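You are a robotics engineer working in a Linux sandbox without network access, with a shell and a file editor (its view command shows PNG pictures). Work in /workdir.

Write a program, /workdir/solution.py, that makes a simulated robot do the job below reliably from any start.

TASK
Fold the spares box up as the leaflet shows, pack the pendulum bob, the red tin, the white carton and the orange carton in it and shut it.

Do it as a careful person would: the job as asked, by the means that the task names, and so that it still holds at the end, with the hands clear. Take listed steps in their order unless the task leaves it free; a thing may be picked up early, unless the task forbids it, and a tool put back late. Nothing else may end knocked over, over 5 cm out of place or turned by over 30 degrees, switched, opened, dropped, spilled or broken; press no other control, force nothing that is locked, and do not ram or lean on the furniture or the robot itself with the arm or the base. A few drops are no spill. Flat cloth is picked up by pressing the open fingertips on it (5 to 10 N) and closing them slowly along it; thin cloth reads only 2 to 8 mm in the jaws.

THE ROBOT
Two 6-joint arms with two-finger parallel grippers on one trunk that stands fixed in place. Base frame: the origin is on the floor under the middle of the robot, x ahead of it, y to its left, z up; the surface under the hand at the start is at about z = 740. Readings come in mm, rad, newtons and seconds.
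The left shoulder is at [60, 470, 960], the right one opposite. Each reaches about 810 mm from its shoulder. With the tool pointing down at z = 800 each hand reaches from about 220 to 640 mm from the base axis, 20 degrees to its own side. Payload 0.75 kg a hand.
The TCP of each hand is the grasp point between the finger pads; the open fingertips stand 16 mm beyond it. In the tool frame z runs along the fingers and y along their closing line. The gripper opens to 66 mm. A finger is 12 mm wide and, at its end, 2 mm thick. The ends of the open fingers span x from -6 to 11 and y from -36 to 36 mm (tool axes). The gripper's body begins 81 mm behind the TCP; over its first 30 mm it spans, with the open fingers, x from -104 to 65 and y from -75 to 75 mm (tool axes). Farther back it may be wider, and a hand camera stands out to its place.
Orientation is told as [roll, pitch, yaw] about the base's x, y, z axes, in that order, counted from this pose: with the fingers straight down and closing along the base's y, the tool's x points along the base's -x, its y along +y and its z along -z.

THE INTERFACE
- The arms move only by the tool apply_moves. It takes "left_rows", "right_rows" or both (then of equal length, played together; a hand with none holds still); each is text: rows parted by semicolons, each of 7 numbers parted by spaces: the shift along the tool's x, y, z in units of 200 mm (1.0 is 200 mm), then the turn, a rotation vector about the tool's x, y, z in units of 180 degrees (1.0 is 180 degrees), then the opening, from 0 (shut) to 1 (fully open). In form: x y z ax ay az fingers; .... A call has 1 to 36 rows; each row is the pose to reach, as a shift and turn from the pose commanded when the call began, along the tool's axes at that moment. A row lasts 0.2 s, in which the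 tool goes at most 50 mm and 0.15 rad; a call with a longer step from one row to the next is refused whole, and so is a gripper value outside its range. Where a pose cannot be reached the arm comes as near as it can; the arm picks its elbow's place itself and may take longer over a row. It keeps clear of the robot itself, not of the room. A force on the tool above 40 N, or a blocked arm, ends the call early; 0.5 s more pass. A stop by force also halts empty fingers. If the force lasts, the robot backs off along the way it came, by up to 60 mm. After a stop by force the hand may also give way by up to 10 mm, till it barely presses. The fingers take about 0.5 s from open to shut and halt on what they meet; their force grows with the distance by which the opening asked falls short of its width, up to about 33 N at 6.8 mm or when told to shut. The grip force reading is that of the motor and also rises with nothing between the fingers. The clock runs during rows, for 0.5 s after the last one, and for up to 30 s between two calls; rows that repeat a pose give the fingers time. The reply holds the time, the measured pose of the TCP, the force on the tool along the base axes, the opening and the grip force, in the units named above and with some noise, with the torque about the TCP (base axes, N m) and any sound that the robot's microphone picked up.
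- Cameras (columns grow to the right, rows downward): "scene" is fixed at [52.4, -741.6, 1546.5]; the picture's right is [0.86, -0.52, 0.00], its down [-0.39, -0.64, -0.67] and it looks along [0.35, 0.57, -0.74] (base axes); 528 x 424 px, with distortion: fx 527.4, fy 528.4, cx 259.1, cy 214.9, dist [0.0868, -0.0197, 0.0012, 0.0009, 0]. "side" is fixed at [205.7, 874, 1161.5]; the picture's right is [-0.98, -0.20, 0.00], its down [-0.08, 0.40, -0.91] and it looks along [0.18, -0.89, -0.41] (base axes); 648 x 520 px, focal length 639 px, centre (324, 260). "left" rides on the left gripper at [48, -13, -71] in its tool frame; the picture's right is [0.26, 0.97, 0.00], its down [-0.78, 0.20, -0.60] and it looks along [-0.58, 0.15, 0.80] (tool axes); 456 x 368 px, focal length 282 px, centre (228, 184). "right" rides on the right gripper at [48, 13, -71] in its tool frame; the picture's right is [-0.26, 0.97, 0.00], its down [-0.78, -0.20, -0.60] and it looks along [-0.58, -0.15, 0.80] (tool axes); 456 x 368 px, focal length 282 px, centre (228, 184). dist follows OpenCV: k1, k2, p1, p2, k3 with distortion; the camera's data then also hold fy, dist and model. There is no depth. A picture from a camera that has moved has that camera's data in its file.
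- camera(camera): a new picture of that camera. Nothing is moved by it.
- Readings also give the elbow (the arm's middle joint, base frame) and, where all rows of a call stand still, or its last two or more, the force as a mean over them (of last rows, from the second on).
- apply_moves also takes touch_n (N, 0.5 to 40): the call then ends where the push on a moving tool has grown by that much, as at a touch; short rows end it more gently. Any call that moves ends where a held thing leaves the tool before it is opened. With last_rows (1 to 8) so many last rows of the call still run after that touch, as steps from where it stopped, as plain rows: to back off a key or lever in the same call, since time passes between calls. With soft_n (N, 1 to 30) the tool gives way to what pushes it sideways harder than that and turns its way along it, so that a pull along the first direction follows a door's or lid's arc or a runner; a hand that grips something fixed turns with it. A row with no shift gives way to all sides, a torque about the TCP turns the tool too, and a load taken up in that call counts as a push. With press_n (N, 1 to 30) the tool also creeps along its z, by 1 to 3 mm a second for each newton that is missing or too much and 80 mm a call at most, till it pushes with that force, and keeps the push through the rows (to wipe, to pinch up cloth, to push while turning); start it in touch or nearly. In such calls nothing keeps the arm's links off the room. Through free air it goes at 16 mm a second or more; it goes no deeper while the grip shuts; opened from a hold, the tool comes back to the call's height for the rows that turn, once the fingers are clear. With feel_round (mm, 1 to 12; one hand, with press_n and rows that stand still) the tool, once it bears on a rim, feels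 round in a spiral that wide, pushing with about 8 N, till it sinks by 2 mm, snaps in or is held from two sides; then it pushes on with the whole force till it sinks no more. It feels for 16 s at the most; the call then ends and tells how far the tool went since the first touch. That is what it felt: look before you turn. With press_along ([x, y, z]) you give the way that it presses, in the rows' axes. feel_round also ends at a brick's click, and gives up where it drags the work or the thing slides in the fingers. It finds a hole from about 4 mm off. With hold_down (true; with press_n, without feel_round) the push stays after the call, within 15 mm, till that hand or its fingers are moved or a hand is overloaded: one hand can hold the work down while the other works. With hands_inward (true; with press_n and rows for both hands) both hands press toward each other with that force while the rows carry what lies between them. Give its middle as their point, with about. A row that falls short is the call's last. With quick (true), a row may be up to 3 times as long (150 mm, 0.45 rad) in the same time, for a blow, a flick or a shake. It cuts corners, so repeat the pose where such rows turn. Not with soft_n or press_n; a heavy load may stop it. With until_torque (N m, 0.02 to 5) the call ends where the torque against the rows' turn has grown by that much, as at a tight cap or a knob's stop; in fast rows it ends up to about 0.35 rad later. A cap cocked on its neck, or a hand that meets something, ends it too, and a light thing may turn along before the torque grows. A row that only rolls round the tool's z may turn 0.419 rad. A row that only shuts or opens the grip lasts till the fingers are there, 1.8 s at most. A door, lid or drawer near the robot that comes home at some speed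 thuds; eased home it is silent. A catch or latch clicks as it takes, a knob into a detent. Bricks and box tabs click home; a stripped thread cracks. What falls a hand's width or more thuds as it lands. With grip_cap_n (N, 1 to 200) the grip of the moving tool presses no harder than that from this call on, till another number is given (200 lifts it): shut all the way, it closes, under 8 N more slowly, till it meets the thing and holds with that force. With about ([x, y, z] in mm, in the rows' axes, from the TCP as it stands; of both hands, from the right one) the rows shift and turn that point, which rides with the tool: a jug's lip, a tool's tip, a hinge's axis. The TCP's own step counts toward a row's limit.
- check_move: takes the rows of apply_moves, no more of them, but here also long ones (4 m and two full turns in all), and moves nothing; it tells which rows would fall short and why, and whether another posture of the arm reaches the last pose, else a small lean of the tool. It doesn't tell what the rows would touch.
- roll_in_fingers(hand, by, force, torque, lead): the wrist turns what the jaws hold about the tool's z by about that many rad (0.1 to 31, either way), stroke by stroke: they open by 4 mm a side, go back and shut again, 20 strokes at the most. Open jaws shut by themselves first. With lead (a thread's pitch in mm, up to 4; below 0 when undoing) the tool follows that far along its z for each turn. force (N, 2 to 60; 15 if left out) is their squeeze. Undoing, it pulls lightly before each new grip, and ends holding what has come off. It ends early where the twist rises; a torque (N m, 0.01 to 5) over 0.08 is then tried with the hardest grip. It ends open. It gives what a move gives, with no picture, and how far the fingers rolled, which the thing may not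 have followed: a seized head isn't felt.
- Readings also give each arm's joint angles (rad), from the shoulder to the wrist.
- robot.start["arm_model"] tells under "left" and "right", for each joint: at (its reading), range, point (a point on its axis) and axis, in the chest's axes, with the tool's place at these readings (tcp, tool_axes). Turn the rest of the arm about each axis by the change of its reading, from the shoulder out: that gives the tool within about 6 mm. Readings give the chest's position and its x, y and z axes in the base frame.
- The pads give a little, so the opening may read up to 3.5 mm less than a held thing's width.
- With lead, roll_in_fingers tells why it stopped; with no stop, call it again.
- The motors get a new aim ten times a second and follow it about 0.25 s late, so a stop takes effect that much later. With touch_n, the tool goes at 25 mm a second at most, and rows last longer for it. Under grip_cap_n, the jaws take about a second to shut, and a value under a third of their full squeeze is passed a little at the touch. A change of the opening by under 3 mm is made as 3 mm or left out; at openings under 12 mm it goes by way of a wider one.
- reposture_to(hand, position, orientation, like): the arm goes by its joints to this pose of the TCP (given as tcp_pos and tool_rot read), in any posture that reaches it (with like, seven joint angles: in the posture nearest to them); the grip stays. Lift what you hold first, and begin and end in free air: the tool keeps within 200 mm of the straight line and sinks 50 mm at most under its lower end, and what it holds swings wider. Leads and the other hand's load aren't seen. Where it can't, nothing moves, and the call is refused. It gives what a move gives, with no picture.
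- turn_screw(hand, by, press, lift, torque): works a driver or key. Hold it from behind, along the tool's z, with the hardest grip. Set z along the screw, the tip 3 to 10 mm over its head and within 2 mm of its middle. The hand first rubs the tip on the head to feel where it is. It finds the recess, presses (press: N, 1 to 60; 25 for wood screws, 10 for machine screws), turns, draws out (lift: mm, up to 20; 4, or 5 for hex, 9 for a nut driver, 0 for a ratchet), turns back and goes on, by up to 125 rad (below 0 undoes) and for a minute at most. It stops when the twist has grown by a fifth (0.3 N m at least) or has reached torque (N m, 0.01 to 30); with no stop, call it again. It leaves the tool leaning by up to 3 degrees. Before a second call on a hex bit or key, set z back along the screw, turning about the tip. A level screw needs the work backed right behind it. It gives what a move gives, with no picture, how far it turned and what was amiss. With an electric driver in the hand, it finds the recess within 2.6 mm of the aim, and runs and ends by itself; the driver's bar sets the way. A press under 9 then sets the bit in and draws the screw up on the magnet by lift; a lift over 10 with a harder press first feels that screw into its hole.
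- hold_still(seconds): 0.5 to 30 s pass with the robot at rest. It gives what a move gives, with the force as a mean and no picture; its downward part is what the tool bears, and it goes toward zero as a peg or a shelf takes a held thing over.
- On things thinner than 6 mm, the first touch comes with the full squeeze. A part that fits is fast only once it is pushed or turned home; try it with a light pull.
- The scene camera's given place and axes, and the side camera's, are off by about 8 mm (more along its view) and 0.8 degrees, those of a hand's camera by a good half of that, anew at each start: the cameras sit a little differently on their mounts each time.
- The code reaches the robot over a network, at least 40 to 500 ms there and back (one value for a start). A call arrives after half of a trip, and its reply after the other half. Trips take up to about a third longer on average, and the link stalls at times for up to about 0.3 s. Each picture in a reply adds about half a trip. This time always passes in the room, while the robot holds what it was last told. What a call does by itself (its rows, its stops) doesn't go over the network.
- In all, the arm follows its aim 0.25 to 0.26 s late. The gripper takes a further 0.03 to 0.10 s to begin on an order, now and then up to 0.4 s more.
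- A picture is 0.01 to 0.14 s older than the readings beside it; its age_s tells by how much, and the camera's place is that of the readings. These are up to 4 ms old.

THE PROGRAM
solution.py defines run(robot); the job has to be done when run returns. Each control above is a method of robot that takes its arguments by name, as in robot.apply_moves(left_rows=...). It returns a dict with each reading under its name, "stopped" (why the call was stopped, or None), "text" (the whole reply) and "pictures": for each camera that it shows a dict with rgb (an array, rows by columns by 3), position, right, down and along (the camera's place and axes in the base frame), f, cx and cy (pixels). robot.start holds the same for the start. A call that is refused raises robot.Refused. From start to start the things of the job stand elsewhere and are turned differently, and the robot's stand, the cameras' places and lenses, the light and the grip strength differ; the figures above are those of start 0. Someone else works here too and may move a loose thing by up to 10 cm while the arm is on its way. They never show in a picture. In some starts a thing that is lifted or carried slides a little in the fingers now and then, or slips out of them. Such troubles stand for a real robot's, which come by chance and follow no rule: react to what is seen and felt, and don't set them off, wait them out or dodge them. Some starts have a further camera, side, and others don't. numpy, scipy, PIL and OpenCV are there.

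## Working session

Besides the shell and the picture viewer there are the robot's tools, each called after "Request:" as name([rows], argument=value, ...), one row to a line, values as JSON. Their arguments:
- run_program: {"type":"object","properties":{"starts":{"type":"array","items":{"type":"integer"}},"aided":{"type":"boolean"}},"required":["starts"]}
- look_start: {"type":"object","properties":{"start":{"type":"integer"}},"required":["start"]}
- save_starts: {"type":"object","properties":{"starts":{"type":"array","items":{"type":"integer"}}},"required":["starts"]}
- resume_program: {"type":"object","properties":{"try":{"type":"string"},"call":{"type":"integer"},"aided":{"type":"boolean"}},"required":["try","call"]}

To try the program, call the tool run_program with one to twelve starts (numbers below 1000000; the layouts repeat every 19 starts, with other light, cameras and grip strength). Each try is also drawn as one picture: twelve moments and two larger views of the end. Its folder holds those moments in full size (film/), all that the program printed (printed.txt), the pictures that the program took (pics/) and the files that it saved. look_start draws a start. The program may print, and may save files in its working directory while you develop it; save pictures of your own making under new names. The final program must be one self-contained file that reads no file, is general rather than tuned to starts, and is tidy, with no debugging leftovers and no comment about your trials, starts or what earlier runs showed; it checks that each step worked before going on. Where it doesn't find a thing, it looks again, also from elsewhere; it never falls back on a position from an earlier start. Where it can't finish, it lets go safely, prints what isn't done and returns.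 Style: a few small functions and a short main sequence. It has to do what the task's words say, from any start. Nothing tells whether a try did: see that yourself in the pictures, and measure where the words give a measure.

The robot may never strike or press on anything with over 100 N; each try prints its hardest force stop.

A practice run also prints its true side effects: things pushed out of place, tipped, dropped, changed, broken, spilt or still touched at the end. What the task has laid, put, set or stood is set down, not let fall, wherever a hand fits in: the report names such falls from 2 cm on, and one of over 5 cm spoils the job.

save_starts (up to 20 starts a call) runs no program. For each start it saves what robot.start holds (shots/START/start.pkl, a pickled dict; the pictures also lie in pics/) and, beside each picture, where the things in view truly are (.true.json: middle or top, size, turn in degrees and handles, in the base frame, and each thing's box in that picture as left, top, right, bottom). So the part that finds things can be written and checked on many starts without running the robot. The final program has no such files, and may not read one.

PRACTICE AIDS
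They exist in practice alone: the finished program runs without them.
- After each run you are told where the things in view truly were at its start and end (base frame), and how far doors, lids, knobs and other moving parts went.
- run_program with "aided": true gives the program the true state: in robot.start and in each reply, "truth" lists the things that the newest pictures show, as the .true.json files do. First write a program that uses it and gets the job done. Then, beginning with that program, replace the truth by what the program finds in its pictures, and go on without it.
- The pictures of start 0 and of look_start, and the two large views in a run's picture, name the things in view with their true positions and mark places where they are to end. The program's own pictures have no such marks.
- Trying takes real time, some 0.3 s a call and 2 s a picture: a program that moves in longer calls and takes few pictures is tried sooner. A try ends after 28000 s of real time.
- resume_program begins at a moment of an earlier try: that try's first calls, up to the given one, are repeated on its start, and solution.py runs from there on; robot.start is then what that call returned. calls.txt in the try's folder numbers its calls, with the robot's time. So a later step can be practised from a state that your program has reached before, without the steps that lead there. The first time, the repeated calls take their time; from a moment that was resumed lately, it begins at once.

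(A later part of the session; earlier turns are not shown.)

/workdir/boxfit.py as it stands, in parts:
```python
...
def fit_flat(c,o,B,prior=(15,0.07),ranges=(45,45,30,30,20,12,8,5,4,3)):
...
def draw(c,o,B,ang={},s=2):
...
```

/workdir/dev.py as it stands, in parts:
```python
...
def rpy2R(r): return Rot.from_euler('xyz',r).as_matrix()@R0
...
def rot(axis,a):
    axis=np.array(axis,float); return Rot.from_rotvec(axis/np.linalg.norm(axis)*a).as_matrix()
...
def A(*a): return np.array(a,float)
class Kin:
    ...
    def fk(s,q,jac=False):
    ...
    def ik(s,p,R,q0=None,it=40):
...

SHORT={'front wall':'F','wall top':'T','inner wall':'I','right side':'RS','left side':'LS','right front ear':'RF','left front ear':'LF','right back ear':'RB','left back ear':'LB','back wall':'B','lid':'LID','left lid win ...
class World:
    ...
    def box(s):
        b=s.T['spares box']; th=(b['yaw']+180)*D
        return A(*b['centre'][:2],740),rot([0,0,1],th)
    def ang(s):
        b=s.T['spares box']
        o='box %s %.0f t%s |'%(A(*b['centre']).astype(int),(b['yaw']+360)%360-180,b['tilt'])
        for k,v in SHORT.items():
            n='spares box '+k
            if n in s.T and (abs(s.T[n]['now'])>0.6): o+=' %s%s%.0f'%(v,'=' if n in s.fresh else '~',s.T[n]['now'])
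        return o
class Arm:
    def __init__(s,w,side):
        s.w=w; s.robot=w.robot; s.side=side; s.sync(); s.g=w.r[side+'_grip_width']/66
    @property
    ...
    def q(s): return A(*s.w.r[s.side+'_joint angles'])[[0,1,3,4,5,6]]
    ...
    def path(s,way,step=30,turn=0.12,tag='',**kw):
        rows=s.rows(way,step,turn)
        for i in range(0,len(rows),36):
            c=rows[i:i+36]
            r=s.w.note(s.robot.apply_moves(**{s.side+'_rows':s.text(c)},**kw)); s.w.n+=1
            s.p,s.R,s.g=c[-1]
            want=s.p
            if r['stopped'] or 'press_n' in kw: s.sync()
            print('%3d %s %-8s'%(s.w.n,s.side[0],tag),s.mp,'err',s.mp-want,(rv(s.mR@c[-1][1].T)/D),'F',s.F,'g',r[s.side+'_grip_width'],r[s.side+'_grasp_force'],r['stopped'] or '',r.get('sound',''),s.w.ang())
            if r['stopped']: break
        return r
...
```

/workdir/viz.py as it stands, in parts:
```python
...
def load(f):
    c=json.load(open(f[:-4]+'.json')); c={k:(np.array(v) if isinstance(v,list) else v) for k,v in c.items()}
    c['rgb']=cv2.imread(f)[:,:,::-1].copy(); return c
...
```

View /workdir/v/a.png

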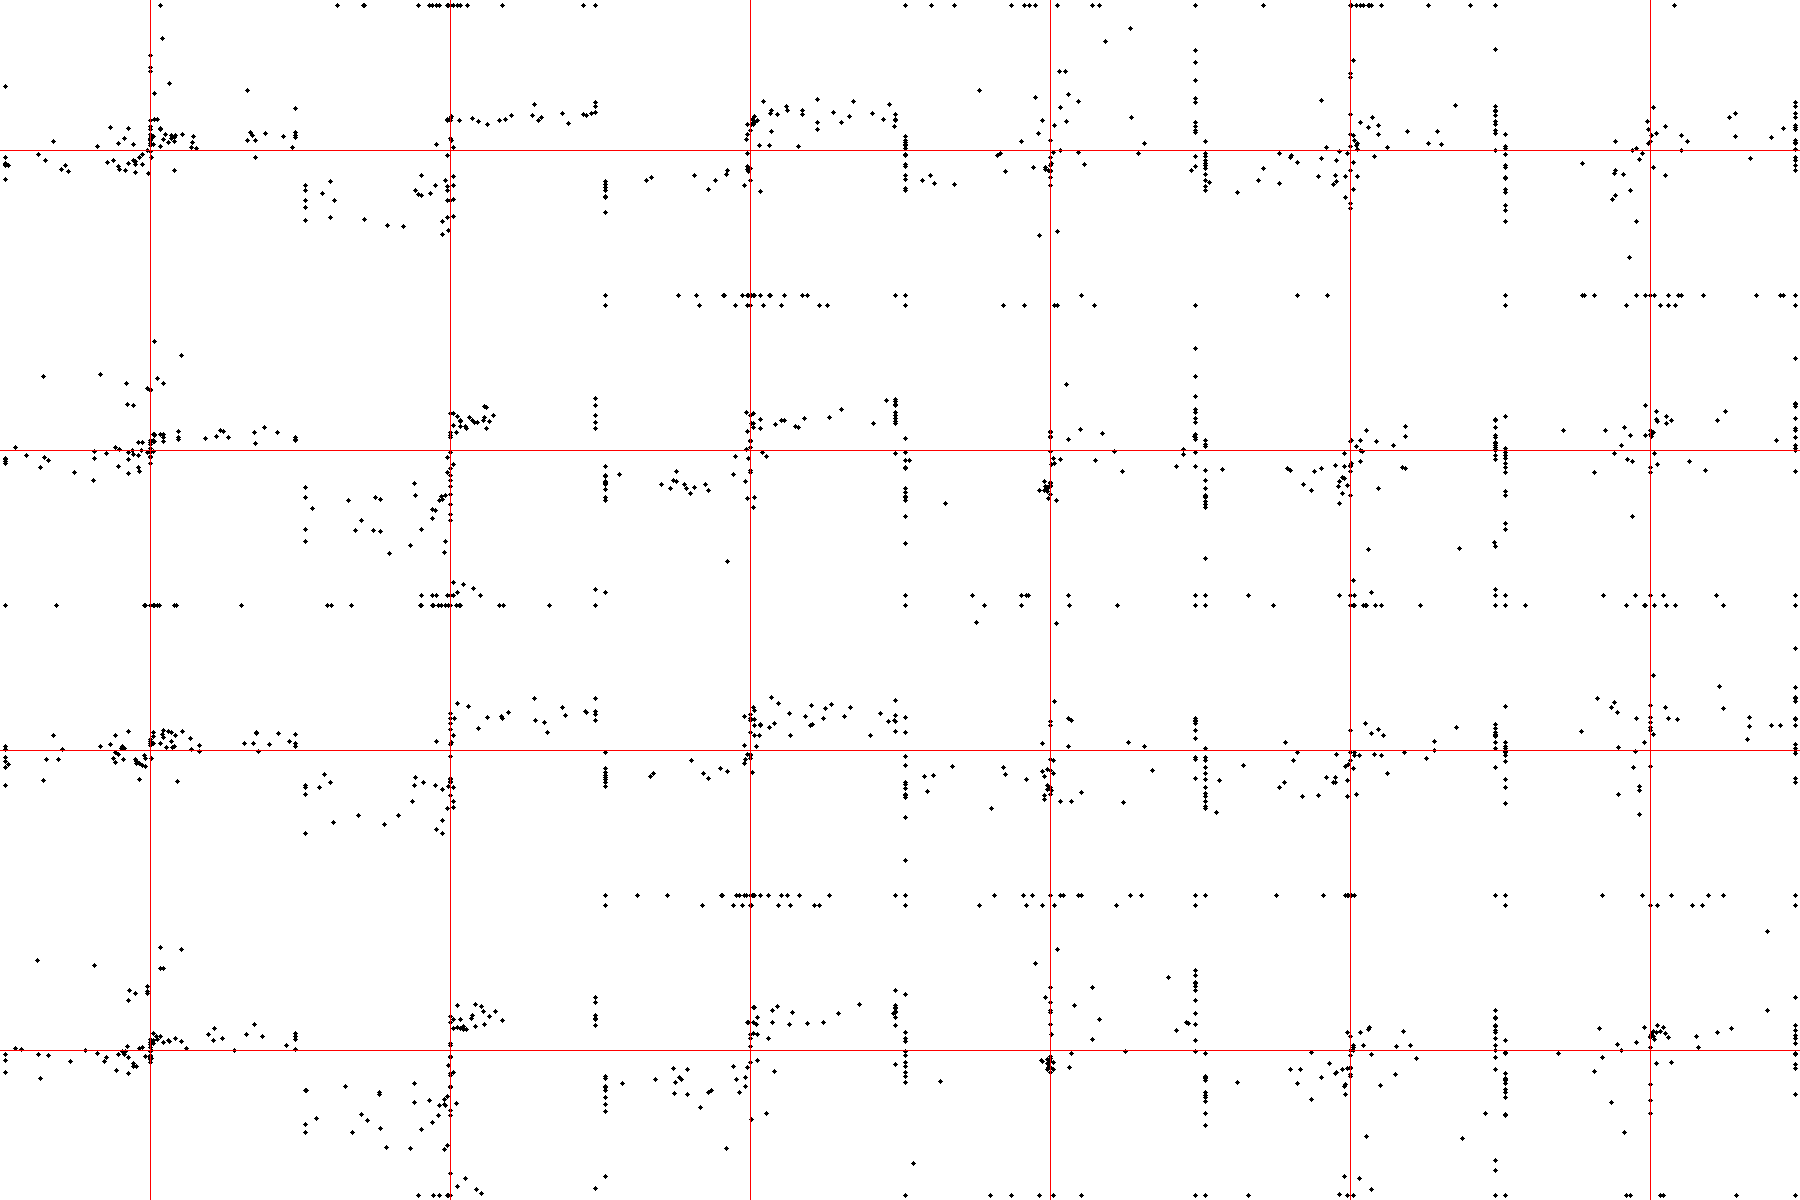

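```bash
cd /workdir; cut -c1-110 runs/009_start14/log.txt | awk 'NR%9==0' | head -14; cat > fran.py <<'EOF'
from dev import *
import cv2
np.set_printoptions(precision=3)
for s in (14,3):
  d=pickle.load(open(f'runs/009_start{s}/fr.pkl','rb'))
  for side in('right','left'):
    K=Kin(d['model'][side]); E=[e for e in d['data'] if e['side']==side][:60]; Q=[];T=[];DQ=[];G=[]
    for e in E:
        r=e['r']; q=A(*r[side+'_joint angles'])[[0,1,3,4,5,6]]; p,R,J,P=K.fk(q,True); W=J[3:].T
        qm,_=K.ik(A(*r[side+'_tcp_pos']),rpy2R(r[side+'_tool_rot']),q)
        qc,err=K.ik(e['p'],e['R'],q)
        if err>1 or q[4]<0.3: continue
        tau=J.T@np.r_[A(*r[side+'_wrist_force'])/1000,r[side+'_ft_torque']]
        coms=[(1,(P[1]+P[2])/2,0.8),(2,(P[2]+P[3])/2,0.5),(3,(P[3]+P[4])/2,0.4),(4,(P[4]+P[5])/2,0.1),(5,p-R[:,2]*95-R[:,0]*12,0.8)]
        G.append(np.array([sum(np.cross(cm-P[j],[0,0,-9.81*m])@W[j] for k,cm,m in coms if k>=j) for j in range(6)])/1000)
        Q.append(qc-qm); T.append(-tau); DQ.append(q-e['q0'])
    Q,T,DQ,G=map(np.array,(Q,T,DQ,G)); print(s,side,len(Q))
    for j in range(6):
        X=np.c_[T[:,j],G[:,j],np.ones(len(Q))]; k=np.linalg.lstsq(X,Q[:,j],rcond=1e-4)[0]; m=abs(DQ[:,j])>0.01
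        X2=np.c_[np.sign(DQ[m,j]),G[m,j],np.ones(m.sum())]; k2=np.linalg.lstsq(X2,Q[m,j],rcond=1e-4)[0]
        print('  j',j,'mrad/Nm,grav,const',k*1000,'res %.1f'%(1000*np.std(Q[:,j]-X@k)),'| sign,grav,const',k2*1000,'res %.1f'%(1000*np.std(Q[m,j]-X2@k2)),'Tfric %.2f G %.1f'%(np.mean(T[m,j]*np.sign(DQ[m,j])),G[:,j].mean()))
EOF
python3 fran.py
```

```text
  9 r          [354.7 -55.1 894.5] err [ 2.9  1.  -5.5] [-0.5  0.  -0. ] F [ 6.9  9.6 -7.3] g 65.9 0.0   box [
 18 r          [388.3 -89.2 813.6] err [-1.7  0.8 -6.4] [-0.8  0.4  0.2] F [ 6.7 10.1 -5. ] g 65.9 0.0   box [
 27 r          [320.1 -15.2 865.3] err [1.8 1.1 5.9] [ 0.1 -0.4  0.2] F [1.7 3.2 3.6] g 65.9 0.1   box [ 365 -
 36 r          [ 345.  -281.7  861.1] err [1.4 3.2 2.6] [ 0.3 -0.4  0.2] F [-0.2  0.7  1.6] g 65.9 0.0   box [
 45 r          [ 309.1 -227.2  817.6] err [ 0.8 -0.1 -2.4] [-0.   0.4 -0.1] F [ 6.4  4.5 -3.5] g 65.9 0.1   bo
 54 r          [ 290.3 -266.5  850.2] err [-0.1 -0.3  1.2] [ 0.4 -0.1  0.1] F [-5.  -4.1  0.6] g 65.9 0.0   bo
 63 r          [ 291.5 -279.5  899.1] err [ 1.4  1.4 -0.9] [0.2 0.2 0.1] F [ 8.5  7.1 -1.1] g 65.9 0.0   box [
 72 r          [ 380.7 -129.   901.8] err [-55.9 -59.    1.8] [-2.2  8.9 -5.6] F [-1.3 -1.6 -1.4] g 65.9 0.0  
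 81 r          [389.5 -80.5 902.5] err [-47.6 -61.    5.9] [-2.6  8.1 -5.6] F [-5.  -5.   2.9] g 65.9 0.1   bo
 90 r          [ 406.5 -115.1  877.4] err [-53.5 -61.2   1.6] [-2.4  8.4 -5.8] F [ 6.6  4.3 -2.4] g 65.9 0.1  
 99 l          [310.7  33.9 891.8] err [ 0.7  0.3 -8.2] [ 0.9  0.6 -0. ] F [  6.6 -10.7  -3.2] g 65.9 0.1   bo
108 l          [334.6  49.7 885.8] err [-1.8  2.7  0.9] [0.5 0.1 0.1] F [-5.9  9.2  1.2] g 65.9 0.1   box [ 36
117 l          [366.2  39.5 831.7] err [1.6 0.8 2.4] [-0.1 -0.2  0.2] F [-3.7  6.7  2. ] g 65.9 0.0   box [ 36
126 l          [340.6  31.2 837.6] err [1.4 2.9 1.9] [-0.  -0.2  0.1] F [-5.2 10.9  2.2] g 65.9 0.0   box [ 36
14 right 55
  j 0 mrad/Nm,grav,const [4.805 0.    0.686] res 2.9 | sign,grav,const [ 3.207  0.    -0.343] res 1.5 Tfric 0.13 G 0.0
  j 1 mrad/Nm,grav,const [ 4.329  1.1   -8.78 ] res 10.0 | sign,grav,const [11.28  -1.359  6.721] res 2.5 Tfric 0.12 G 6.4
  j 2 mrad/Nm,grav,const [ 2.513 -0.224  0.843] res 2.8 | sign,grav,const [ 8.473 -0.582  1.607] res 2.5 Tfric 3.10 G 3.5
  j 3 mrad/Nm,grav,const [ 8.369 -3.364  0.265] res 7.1 | sign,grav,const [ 4.713 13.777  1.109] res 6.5 Tfric 0.03 G 0.0
  j 4 mrad/Nm,grav,const [-1.222 -9.449  3.03 ] res 5.3 | sign,grav,const [ 4.998 -8.243  2.525] res 3.3 Tfric -0.50 G 0.2
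  j 5 mrad/Nm,grav,const [-44.164 -34.13   -0.06 ] res 6.5 | sign,grav,const [  5.345 148.871  -0.886] res 5.0 Tfric -0.02 G -0.0
14 left 56
  j 0 mrad/Nm,grav,const [4.458 0.    0.269] res 2.5 | sign,grav,const [3.034 0.    0.481] res 1.8 Tfric 0.32 G 0.0
  j 1 mrad/Nm,grav,const [ 4.674  0.884 -6.664] res 9.7 | sign,grav,const [12.67  -1.925  9.589] res 2.4 Tfric 0.24 G 6.8
  j 2 mrad/Nm,grav,const [ 2.704  2.352 -8.366] res 3.1 | sign,grav,const [ 8.553  1.072 -3.556] res 2.3 Tfric 2.94 G 3.6
  j 3 mrad/Nm,grav,const [ -1.619 -50.191  -1.339] res 8.0 | sign,grav,const [  6.478 -14.175  -1.97 ] res 7.5 Tfric 0.03 G 0.0
  j 4 mrad/Nm,grav,const [ -1.591 -16.473   0.967] res 4.5 | sign,grav,const [ 4.477 -8.39  -0.603] res 3.7 Tfric -0.98 G 0.3
  j 5 mrad/Nm,grav,const [-43.173  -0.188   0.951] res 7.0 | sign,grav,const [  4.509 -70.649   0.815] res 7.0 Tfric -0.04 G -0.0
3 right 55
  j 0 mrad/Nm,grav,const [2.445 0.    0.34 ] res 3.0 | sign,grav,const [2.224 0.    0.074] res 2.1 Tfric 0.08 G 0.0
  j 1 mrad/Nm,grav,const [ 8.025  0.304 -1.682] res 8.1 | sign,grav,const [11.392 -2.242 12.625] res 2.4 Tfric 0.33 G 6.4
  j 2 mrad/Nm,grav,const [ 2.479  2.528 -7.247] res 2.8 | sign,grav,const [ 7.079  1.878 -5.202] res 2.3 Tfric 2.67 G 3.5
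  j 3 mrad/Nm,grav,const [ 11.745 -25.673  -4.088] res 7.6 | sign,grav,const [  3.801 -17.797  -3.603] res 7.1 Tfric 0.02 G 0.0
  j 4 mrad/Nm,grav,const [ -1.054 -10.145   0.109] res 5.2 | sign,grav,const [  4.61  -10.341  -0.069] res 3.6 Tfric -0.49 G 0.2
  j 5 mrad/Nm,grav,const [ -26.454 -171.286    3.579] res 7.9 | sign,grav,const [   3.083 -120.843    3.698] res 7.0 Tfric -0.03 G -0.0
3 left 56
  j 0 mrad/Nm,grav,const [ 2.364  0.    -0.086] res 2.7 | sign,grav,const [ 2.392  0.    -0.046] res 1.9 Tfric 0.19 G 0.0
  j 1 mrad/Nm,grav,const [ 3.627  1.212 -9.369] res 10.2 | sign,grav,const [12.736 -2.071 11.057] res 2.5 Tfric 0.18 G 6.8
  j 2 mrad/Nm,grav,const [ 2.684  1.262 -4.748] res 3.3 | sign,grav,const [ 9.33   0.291 -1.13 ] res 2.8 Tfric 3.22 G 3.6
  j 3 mrad/Nm,grav,const [  1.441 -23.579   4.671] res 8.1 | sign,grav,const [ 5.021 15.756  4.776] res 7.5 Tfric 0.04 G 0.0
  j 4 mrad/Nm,grav,const [ -1.315 -22.048   3.066] res 4.6 | sign,grav,const [  4.788 -12.3     0.682] res 3.4 Tfric -0.95 G 0.3
  j 5 mrad/Nm,grav,const [-38.853  74.034  -1.093] res 6.6 | sign,grav,const [ 4.24  88.446 -2.012] res 5.6 Tfric -0.03 G -0.0
```

```bash
cd /workdir
cat > core.py <<'EOF'
import numpy as np
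import cv2
from scipy.spatial.transform import Rotation

DEG = np.pi / 180
X, Y, Z = np.eye(3)
TABLE = 740.0
JOINTS = [0, 1, 3, 4, 5, 6]
GAP = 66.0
TIP = np.array([2.7, 0.0, 16.0])


def vec(*a):
    return np.array(a, float)


def unit(a):
    return a / np.linalg.norm(a)


def turn(axis, degrees):
    return cv2.Rodrigues(unit(vec(*axis)) * degrees * DEG)[0]


def rotvec(R):
    return Rotation.from_matrix(R).as_rotvec()


def frame(p=(0, 0, 0), R=np.eye(3)):
    T = np.eye(4)
    T[:3, :3], T[:3, 3] = R, p
    return T


def twist(x):
    return frame(x[:3], cv2.Rodrigues(vec(*x[3:6]))[0])


def inv(T):
    return frame(-T[:3, :3].T @ T[:3, 3], T[:3, :3].T)


def put(T, points):
    return np.asarray(points, float) @ T[:3, :3].T + T[:3, 3]


def about(point, R):
    return frame(point - R @ point, R)


def blend(A, B, t):
    R = A[:3, :3] @ cv2.Rodrigues(t * rotvec(A[:3, :3].T @ B[:3, :3]))[0]
    return frame(A[:3, 3] + t * (B[:3, 3] - A[:3, 3]), R)


class Arm:
    """One arm: its kinematics, the errors of its readings, and moves that allow for joint friction."""

    def __init__(self, rig, side):
        model = rig.robot.start["arm_model"][side]
        chest = vec(*rig.robot.start["chest position"])
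        self.rig, self.side = rig, side
        self.zero = vec(*model["at"])[JOINTS]
        self.limits = np.array(model["range"])[JOINTS]
        self.points = np.array(model["point"])[JOINTS] + chest
        self.axes = np.array([unit(vec(*a)) for a in np.array(model["axis"])[JOINTS]])
        self.home = frame(model["tcp"] + chest, Rotation.from_matrix(np.array(model["tool_axes"]).T).as_matrix())
        self.offsets, self.mount = np.zeros(6), np.zeros(6)
        self.aim, self.sense, self.grip = self.q, np.zeros(6), 1.0

    def read(self, key):
        return self.rig.last[f"{self.side}_{key}"]

    @property
    def q(self):
        return vec(*self.read("joint angles"))[JOINTS]

    @property
    def pose(self):
        return self.forward(self.q + self.offsets)[0]

    def forward(self, q):
        T, points, axes = np.eye(4), np.zeros((6, 3)), np.zeros((6, 3))
        for j in range(6):
            points[j], axes[j] = put(T, self.points[j]), T[:3, :3] @ self.axes[j]
            T = T @ about(self.points[j], cv2.Rodrigues(self.axes[j] * (q[j] - self.zero[j]))[0])
        T = T @ self.home
        return T, np.vstack([np.cross(axes, T[:3, 3] - points).T, axes.T]), points

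    def solve(self, goal, q):
        """Joint readings near q that put the tool truly at goal, and what is left over in mm."""
        weight = vec(1, 1, 1, 150, 150, 150)
        for _ in range(40):
            T, J, _ = self.forward(q + self.offsets)
            miss = weight * np.r_[goal[:3, 3] - T[:3, 3], rotvec(goal[:3, :3] @ T[:3, :3].T)]
            if np.linalg.norm(miss) < 0.05:
                break
            J = J * weight[:, None]
            dq = np.linalg.solve(J.T @ J + 20 * np.eye(6), J.T @ miss)
            q = np.clip(q + dq * min(1, 0.3 / np.abs(dq).max()), self.limits[:, 0] + 0.04, self.limits[:, 1] - 0.04)
        return q, np.linalg.norm(miss)

    def lag(self, q, sense):
        """By how much each joint trails its aim when it has last moved in the given sense."""
        points = self.forward(q)[2]
        reach = np.linalg.norm((points[4] - points[1])[:2]) / 500
        return sense * vec(3, 12 * reach, 8.5, 4.5, 4.5, 4.5) / 1000 + vec(0, -2 * reach, 0, 0, -1, 0) / 1000

    def plan(self, way, step, spin):
        """Joint aims along straight lines through way, a list of (pose, grip)."""
        q, T, grip, sense, rows = self.q, self.pose, self.grip, self.sense.copy(), []
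        for goal, goal_grip in way:
            count = int(max(1, np.ceil(np.linalg.norm(goal[:3, 3] - T[:3, 3]) / step),
                            np.ceil(np.linalg.norm(rotvec(T[:3, :3].T @ goal[:3, :3])) / (spin * DEG))))
            for k in range(1, count + 1):
                new, miss = self.solve(blend(T, goal, k / count), q)
                if miss > 3:
                    raise Stuck(f"the {self.side} hand cannot reach {goal[:3, 3].round()}")
                sense = np.clip(sense + (new - q) / 0.001, -1, 1)
                q = new
                rows.append((q + self.lag(q, sense), grip + (goal_grip - grip) * k / count, sense))
            T, grip = goal, goal_grip
        return rows

    def text(self, rows):
        back, lines = inv(self.forward(self.aim)[0]), []
        for aim, grip, _ in rows:
            T = back @ self.forward(aim)[0]
            lines.append(" ".join(f"{x:.6f}" for x in [*T[:3, 3] / 200, *rotvec(T[:3, :3]) / np.pi, np.clip(grip, 0, 1)]))
        return ";".join(lines)

    def move(self, *way, **options):
        return self.rig.move({self: way}, **options)


class Stuck(Exception):
    """The job cannot go on."""


class Rig:
    """The robot with its two arms and its newest readings."""

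    def __init__(self, robot):
        self.robot, self.last = robot, robot.start
        self.left, self.right = Arm(self, "left"), Arm(self, "right")

    def move(self, ways, step=30, spin=6, free=False, **options):
        plans = {arm: arm.plan(way, step, spin) for arm, way in ways.items()}
        length = max(map(len, plans.values()))
        for first in range(0, length, 36):
            part = {arm: [rows[min(k, len(rows) - 1)] for k in range(first, min(length, first + 36))]
                    for arm, rows in plans.items()}
            self.last = self.robot.apply_moves(**{f"{arm.side}_rows": arm.text(rows) for arm, rows in part.items()}, **options)
            for arm, rows in part.items():
                arm.aim, arm.grip, arm.sense = rows[-1]
                if self.last["stopped"] or free:
                    arm.aim = arm.q + arm.lag(arm.q, arm.sense)
            if self.last["stopped"]:
                return False
        return True


def hand(tip, R, grip, finger=0):
    """The (pose, grip) that puts a fingertip at tip: finger is +1 or -1 along the tool's y, or 0 for their middle."""
    return frame(tip - R @ (TIP + Y * finger * (grip * GAP / 2 + 0.8)), R), grip


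def tip_of(T, grip, finger=0):
    return put(T, TIP + Y * finger * (grip * GAP / 2 + 0.8))


def aimed(closing, pointing=-Z):
    """The tool's axes for fingers that point as given and close as nearly as can be along closing."""
    z = unit(pointing)
    y = unit(closing - (closing @ z) * z)
    return np.column_stack([np.cross(y, z), y, z])
EOF
cat > aid.py <<'EOF'
# development helpers: truth logging
import sys, pickle
from core import *
np.set_printoptions(precision=1,suppress=True,linewidth=200)
SHORT={'front wall':'F','wall top':'T','inner wall':'I','right side':'RS','left side':'LS','right front ear':'RF','left front ear':'LF','right back ear':'RB','left back ear':'LB','back wall':'B','lid':'LID','left lid wing':'LW','right lid wing':'RW','lid flap':'FL'}
class Spy:
    def __init__(s,robot):
        s._r=robot; s.start=robot.start; s.Refused=robot.Refused; s.T={}; s.n=0; s.fresh=set(); s.note(robot.start)
    def note(s,r):
        s.fresh=set()
        for t in r.get('truth',[]) or []: s.T[t['name']]=t; s.fresh.add(t['name'])
    def __getattr__(s,k):
        f=getattr(s._r,k)
        def g(**kw):
            r=f(**kw); s.n+=1; s.note(r); return r
        return g
    def box(s):
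        b=s.T['spares box']; return frame([*b['centre'][:2],740],turn(Z,b['yaw']+180))
    def angles(s): return {v:s.T['spares box '+k]['now'] for k,v in SHORT.items() if 'spares box '+k in s.T}
    def ang(s):
        if 'spares box' not in s.T: return ''
        b=s.T['spares box']
        o='box %s %.0f t%s |'%(vec(*b['centre']).astype(int),(b['yaw']+360)%360-180,b['tilt'])
        for k,v in SHORT.items():
            n='spares box '+k
            if n in s.T and (abs(s.T[n]['now'])>1): o+=' %s%s%.0f'%(v,'=' if n in s.fresh else '~',s.T[n]['now'])
        return o
def go(arm,*way,f=0,tag='',cam=None,**kw):
    ok=arm.move(*way,**kw); s=arm.rig.robot; r=arm.rig.last
    for c in (cam or '').split(): s.camera(camera=c)
    Bi=inv(s.box()); g=arm.read('grip_width')/66
    t=put(Bi,tip_of(arm.pose,g,f)); want=put(Bi,tip_of(way[-1][0],way[-1][1],f))
    extra=' '.join(str(r[k]) for k in r if 'sound' in k or 'heard' in k)
    print('%3d %s %-7s'%(s.n,arm.side[0],tag),'tip',t,'err',t-want,'F',Bi[:3,:3]@vec(*arm.read('wrist_force')),'g',arm.read('grip_width'),arm.read('grasp_force'),r['stopped'] or '',extra,s.ang(),flush=True)
    return ok
CAL={14:dict(right=[-1.86,.01,-.3,2.03,4.02,-2.6,4.28,-1.53,-4.51,.06,.13,-.03],left=[.29,-.03,.28,-.1,-1.02,-5.59,-7.14,-1.22,2.62,0,-.04,.18])}
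def setup(robot,start=14):
    sys.stdout=open('log.txt','w')
    s=Spy(robot); rig=Rig(s)
    for a in (rig.left,rig.right):
        c=vec(*CAL[start][a.side]); a.offsets=c[:6]*DEG; a.mount=np.r_[c[6:9],c[9:]*DEG]
    return s,rig,rig.left,rig.right
def lean(direction,deg):
    """pointing vector that leans deg from straight down, the tip toward direction"""
    return -Z*np.cos(deg*DEG)+unit(direction)*np.sin(deg*DEG)
EOF
cat > solution.py <<'EOF'
import sys; sys.path.insert(0,'/workdir')
from aid import *
def run(robot):
    s,rig,L,R=setup(robot)
    B=s.box(); u,v=B[:3,0],B[:3,1]; P=lambda *a: put(B,a)
    go(R,hand(P(0,-250,230),aimed(v),1),free=True)
    d=unit(vec(.5,-.87,0)); RL=aimed(np.cross(Z,d),lean(d,25))
    go(L,hand(P(0,60,80),RL,0),free=True); go(L,hand(P(0,60,10),RL,0),free=True)
    go(L,hand(P(0,60,4),RL,0),step=3); go(L,hand(P(0,60,-5),RL,0),step=3,tag='hold')
    R1=aimed(v,lean(v,50))
    go(R,hand(P(0,-352,80),R1,1,-1),f=-1,free=True)
    go(R,hand(P(0,-352,8),R1,1,-1),f=-1,free=True,cam='right')
    go(R,hand(P(0,-350,-2),R1,1,-1),f=-1,step=3,tag='down',cam='right')
    for b in (-343,-336,-329,-322):
        go(R,hand(P(0,b,-2),R1,1,-1),f=-1,step=3,tag='in',cam='right')
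    for h in (5,12,20,30):
        go(R,hand(P(0,-322+h/3,h),R1,1,-1),f=-1,step=3,tag='up',cam='right')
    go(R,hand(P(0,-360,40),R1,1,-1),f=-1,tag='away',cam='right')
EOF
```

```text
(no output)
```

Request:
run_program(starts=[14], aided=true)

```text
start 14: the program ran to its end; ended at 32 s after 28 calls; force stops 0; side effects: wp is still touched; picture: runs/010_start14/film.png
truly, at the start (base frame, mm): spares box middle [365.0, -130.0, 741.0], turned 171.0 degrees; pendulum bob middle [343.0, 99.0, 749.0], turned -134.0 degrees; spares box inside top [365.0, -131.0, 743.0], turned 171.0 degrees; red tin middle [439.0, 160.0, 749.0], turned 12.0 degrees; white carton middle [322.0, 244.0, 749.0], turned 73.0 degrees; orange carton middle [583.0, -30.0, 750.0], turned -1.0 degrees; spares box right side middle [255.0, -112.0, 741.0], turned to 0.0 degrees (shut 90.0, open 0.0); spares box back wall middle [348.0, -240.0, 741.0], turned to -0.0 degrees (shut 90.0, open 0.0); spares box front wall middle [382.0, -20.0, 741.0], turned to -0.0 degrees (shut 90.0, open 0.0); spares box right back ear middle [238.0, -222.0, 741.0], turned to 0.0 degrees (shut 90.0, open 0.0); spares box left side middle [475.0, -147.0, 741.0], turned to 0.0 degrees (shut 90.0, open 0.0); spares box right front ear middle [273.0, -1.0, 741.0], turned to -0.0 degrees (shut 90.0, open 0.0); spares box wall top middle [387.0, 8.0, 741.0], turned to -0.0 degrees (shut 90.0, open 0.0); spares box left back ear middle [458.0, -256.0, 741.0], turned to 0.0 degrees (shut 90.0, open 0.0); spares box inner wall middle [391.0, 35.0, 741.0], turned to 0.0 degrees (shut 90.0, open 0.0); spares box left front ear middle [492.0, -36.0, 741.0], turned to -0.0 degrees (shut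 90.0, open 0.0)
truly, at the end (base frame, mm): spares box middle [380.0, -117.0, 741.0], turned 170.0 degrees; pendulum bob middle [344.0, 104.0, 749.0], turned -132.0 degrees; spares box inside top [379.0, -119.0, 743.0], turned 170.0 degrees; red tin middle [439.0, 160.0, 749.0], turned 12.0 degrees; white carton middle [322.0, 244.0, 749.0], turned 73.0 degrees; orange carton middle [583.0, -30.0, 750.0], turned -1.0 degrees; spares box front wall middle [398.0, -8.0, 742.0], turned to 0.0 degrees (shut 90.0, open 0.0); spares box lid flap middle [327.0, -432.0, 742.0], turned to -0.1 degrees (shut 90.0, open 0.0); spares box wall top middle [403.0, 20.0, 742.0], turned to -0.0 degrees (shut 90.0, open 0.0); spares box inner wall middle [407.0, 47.0, 742.0], turned to -0.0 degrees (shut 90.0, open 0.0); spares box right side middle [270.0, -99.0, 742.0], turned to 0.2 degrees (shut 90.0, open 0.0); spares box left side middle [489.0, -136.0, 742.0], turned to 0.2 degrees (shut 90.0, open 0.0); spares box right front ear middle [289.0, 12.0, 742.0], turned to 0.0 degrees (shut 90.0, open 0.0); spares box left front ear middle [508.0, -25.0, 742.0], turned to 0.0 degrees (shut 90.0, open 0.0); spares box lid middle [344.0, -332.0, 742.0], turned to -0.0 degrees (shut 90.0, open 0.0); spares box back wall middle [361.0, -227.0, 742.0], turned to 0.0 degrees (shut 90.0, open 0.0)
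truly, parts that move: spares box right side turns from 90 (shut) to 0 (open) degrees: 0 at the start, 0 to 0.2 on the way, 0.2 at the end; spares box back wall turns from 90 (shut) to 0 (open) degrees: -0 at the start, -0 to -0 on the way, 0 at the end; spares box front wall turns from 90 (shut) to 0 (open) degrees: -0 at the start, -0 to -0 on the way, 0 at the end; spares box right back ear turns from 90 (shut) to 0 (open) degrees: 0 at the start, 0 to 0 on the way, 0 at the end; spares box left side turns from 90 (shut) to 0 (open) degrees: 0 at the start, 0 to 0.2 on the way, 0.2 at the end; spares box right front ear turns from 90 (shut) to 0 (open) degrees: -0 at the start, -0 to -0 on the way, 0 at the end; spares box wall top turns from 90 (shut) to 0 (open) degrees: -0 at the start, -0.1 to -0 on the way, -0 at the end; spares box left back ear turns from 90 (shut) to 0 (open) degrees: 0 at the start, 0 to 0 on the way, 0 at the end
```

```bash
cd /workdir; cat > last.sh <<'EOF'
#!/bin/bash
ls -dt /workdir/runs/*/ | head -1 | sed 's:/$::'
EOF
chmod +x last.sh; cat $(./last.sh)/log.txt
```

```text
  1 r         tip [  -0.1 -250.   227.8] err [-0.1  0.  -2.2] F [9.5 6.  1.9] g 65.9 0.0   box [ 365 -130  741] -9 t0 |
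  2 l         tip [ 0.5 60.4 78.9] err [ 0.5  0.4 -1.1] F [-10.   11.5   1.7] g 0.0 24.7   box [ 365 -130  741] -9 t0 |
  3 l         tip [-1.4 60.4  7.5] err [-1.4  0.4 -2.5] F [-1.  -0.2  3.5] g 0.0 24.9   box [ 365 -130  741] -9 t0 |
  4 l         tip [-1.  59.9  5. ] err [ 0.1 -0.9  1. ] F [-10.9  12.1   6.3] g 0.0 24.3   box [ 366 -131  741] -9 t0 |
  5 l hold    tip [ 0.  58.4  4.6] err [ 4.7 -5.   9.6] F [-4.7  6.2  8.7] g 0.0 25.3   box [ 368 -134  741] -10 t0 |
  6 r         tip [   3.8 -343.9   82.5] err [1.3 4.7 2.5] F [-6.7  3.2  1.7] g 65.9 0.1   box [ 368 -134  741] -10 t0 |
  8 r         tip [   2.3 -348.4    8.4] err [ 0.  -0.8  0.4] F [-4.8  1.7  5.2] g 65.9 0.1   box [ 368 -135  741] -10 t0 |
 10 r down    tip [  -2.1 -348.2    0.6] err [ 2.5 -1.5  2.6] F [-4.6 -1.5 16.4] g 65.1 0.1   box [ 369 -134  741] -9 t0 |
 12 r in      tip [  -2.1 -347.6    0.5] err [ 4.3 -6.6  2.5] F [  5.2 -10.3  13.4] g 64.5 0.0   box [ 371 -133  741] -9 t0 |
 14 r in      tip [  -2.7 -347.2    0.7] err [ 6.2 -9.8  2.7] F [  2.4 -16.4  20.8] g 64.8 0.0   box [ 374 -130  741] -9 t0 |
 16 r in      tip [  -5.  -347.4    0.4] err [  6.1 -11.6   2.4] F [  0.9 -11.5  16.7] g 65.1 0.1   box [ 377 -125  741] -9 t0 |
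 18 r in      tip [  -4.9 -347.     0.4] err [  7.4 -13.    2.4] F [  5.1 -14.8  15.9] g 65.1 0.1   box [ 379 -120  741] -9 t0 |
 20 r up      tip [ -11.7 -346.1    2.3] err [  1.2 -11.5  -2.7] F [  4.5 -12.7  -6.9] g 65.9 0.2   box [ 380 -118  741] -9 t0 |
 22 r up      tip [  -8.7 -333.     9.8] err [-1.7  0.4 -2.2] F [  5.9  -1.6 -10.3] g 65.9 0.0   box [ 380 -117  741] -10 t0 |
 24 r up      tip [ -10.2 -330.    17.5] err [-3.2  0.7 -2.5] F [ 6.5 -2.3 -9.3] g 65.9 0.2   box [ 380 -117  741] -10 t0 |
 26 r up      tip [ -11.6 -326.8   27.5] err [-4.5  0.5 -2.5] F [  6.7  -2.  -10. ] g 65.9 0.1   box [ 380 -117  741] -10 t0 |
 28 r away    tip [  -8.  -374.6   38.1] err [-1.7  0.8 -1.9] F [-2.2  1.9 -8.4] g 65.9 0.0   box [ 380 -117  741] -10 t0 |
```

```bash
cd /workdir; python3 - <<'EOF'
import cv2,glob,numpy as np
fs=sorted(glob.glob('runs/010_start14/pics/*right.png'))[1:]
ims=[]
for f in fs[:8]:
    im=cv2.imread(f)[110:230,90:210][::-1,::-1]; im=cv2.resize(im,None,fx=3.5,fy=3.5,interpolation=cv2.INTER_CUBIC); im=(255*(im/255.)**0.7).astype(np.uint8); cv2.putText(im,f[-13:-10],(5,20),0,.7,(0,255,255),2); ims.append(im)
cv2.imwrite('v/a.png',np.vstack([np.hstack(ims[:4]),np.hstack(ims[4:8])]))
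EOF
```

```text
(no output)
```

View /workdir/v/a.png

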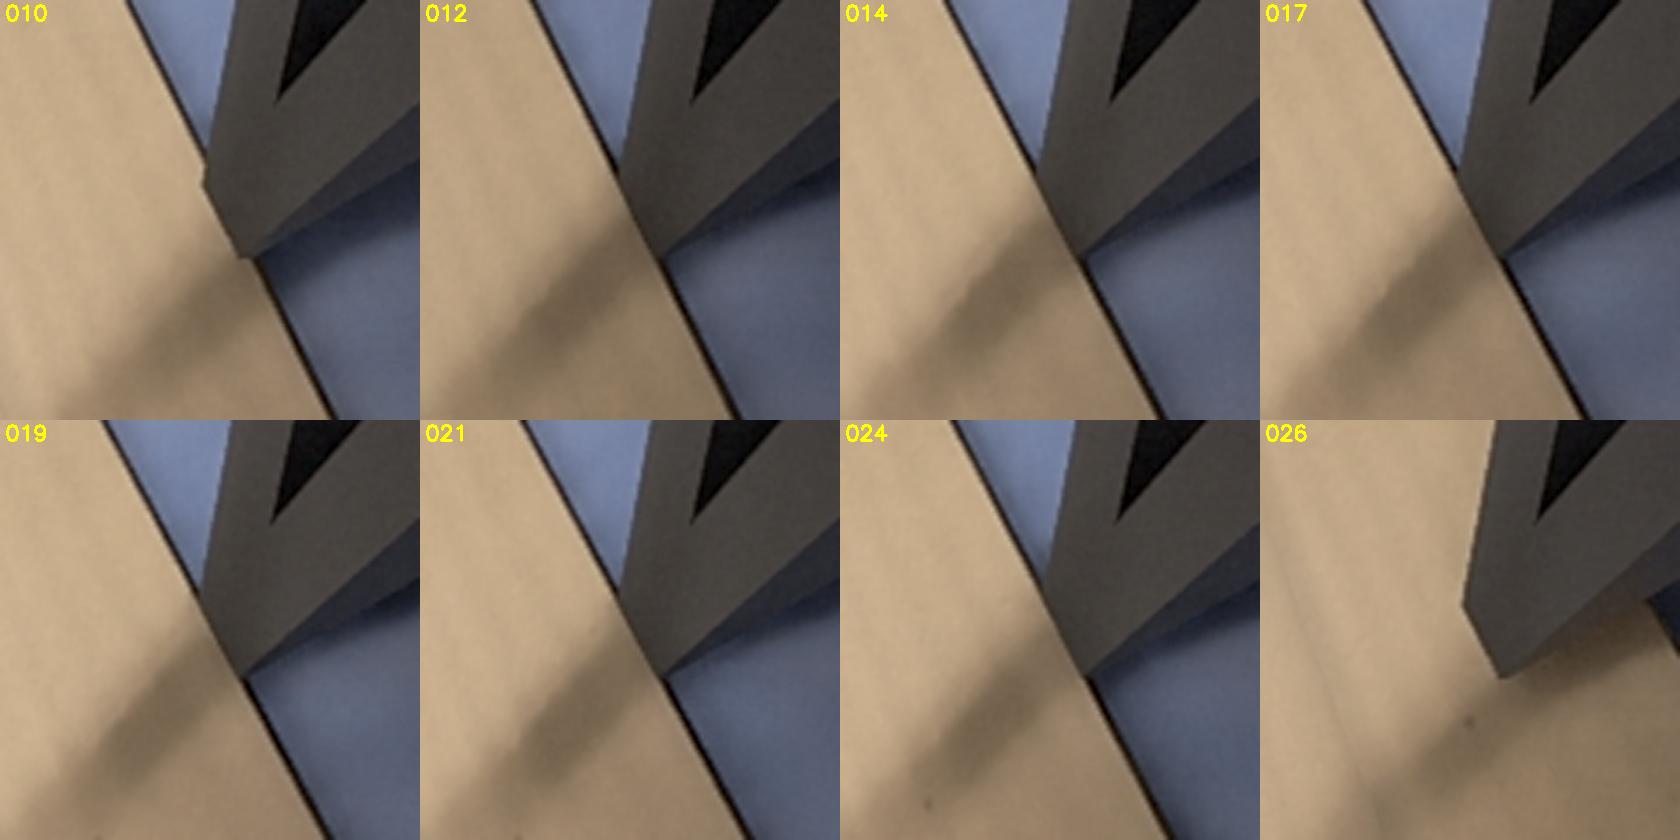

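```bash
cd /workdir; python3 - <<'EOF'
from boxfit import *
import pickle, aid, core
np.set_printoptions(precision=2)
class Rb: start=pickle.load(open('shots/14/start.pkl','rb'))
rig=core.Rig(Rb); a=rig.right
c0=aid.CAL[14]['right']; off=A(*c0[:6])*D; m=np.r_[c0[6:9],A(*c0[9:])*D]
def camT(c): return core.frame(c['position'],np.c_[c['right'],c['down'],c['along']])
nom=core.inv(a.forward(a.q)[0])@camT(Rb.start['pictures']['right'])
ims=[]
for f,o,th in (('010',(368,-135),-9.5),('012',(369,-134),-9.3),('019',(377,-125),-9.3)):
    c=load(f'runs/010_start14/pics/{f}_right.png'); T=camT(c)@core.inv(nom); q,e=a.solve(T,a.q)
    Tt=a.forward(q+off)[0]; C=Tt@core.frame(m[:3])@nom
    c2=dict(c,position=C[:3,3],right=C[:3,0],down=C[:3,1],along=C[:3,2]); B=rot([0,0,1],th*D); o=A(*o,740)
    x,i=fit_flat(c2,o,B,prior=(4,.01),ranges=(20,12,8,5,4,3)); print(q,e,B.T@x[:3],x[3:]/D,i['n'],i['rms'],i['sd'][:3])
    ims.append(draw(c2,o,B,s=1.3))
cv2.imwrite('v/a.png',np.hstack(ims))
EOF
```

```text
[-0.55  0.47  2.39  0.93  0.95 -1.21] 0.00013832542064467582 [9.09 4.24 1.04] [0.1  0.44 1.65] 115 0.2383198551700016 [0.63 0.19 0.68]
[-0.54  0.5   2.38  0.96  0.93 -1.24] 0.0004019022599413155 [10.13  5.4   1.2 ] [0.13 0.4  1.73] 113 0.16983455449180374 [0.65 0.19 0.67]
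[-0.51  0.49  2.41  1.04  0.9  -1.26] 0.000633502741514909 [8.24 4.68 1.86] [0.14 0.43 1.47] 115 0.19016611027022254 [0.68 0.21 0.68]
```

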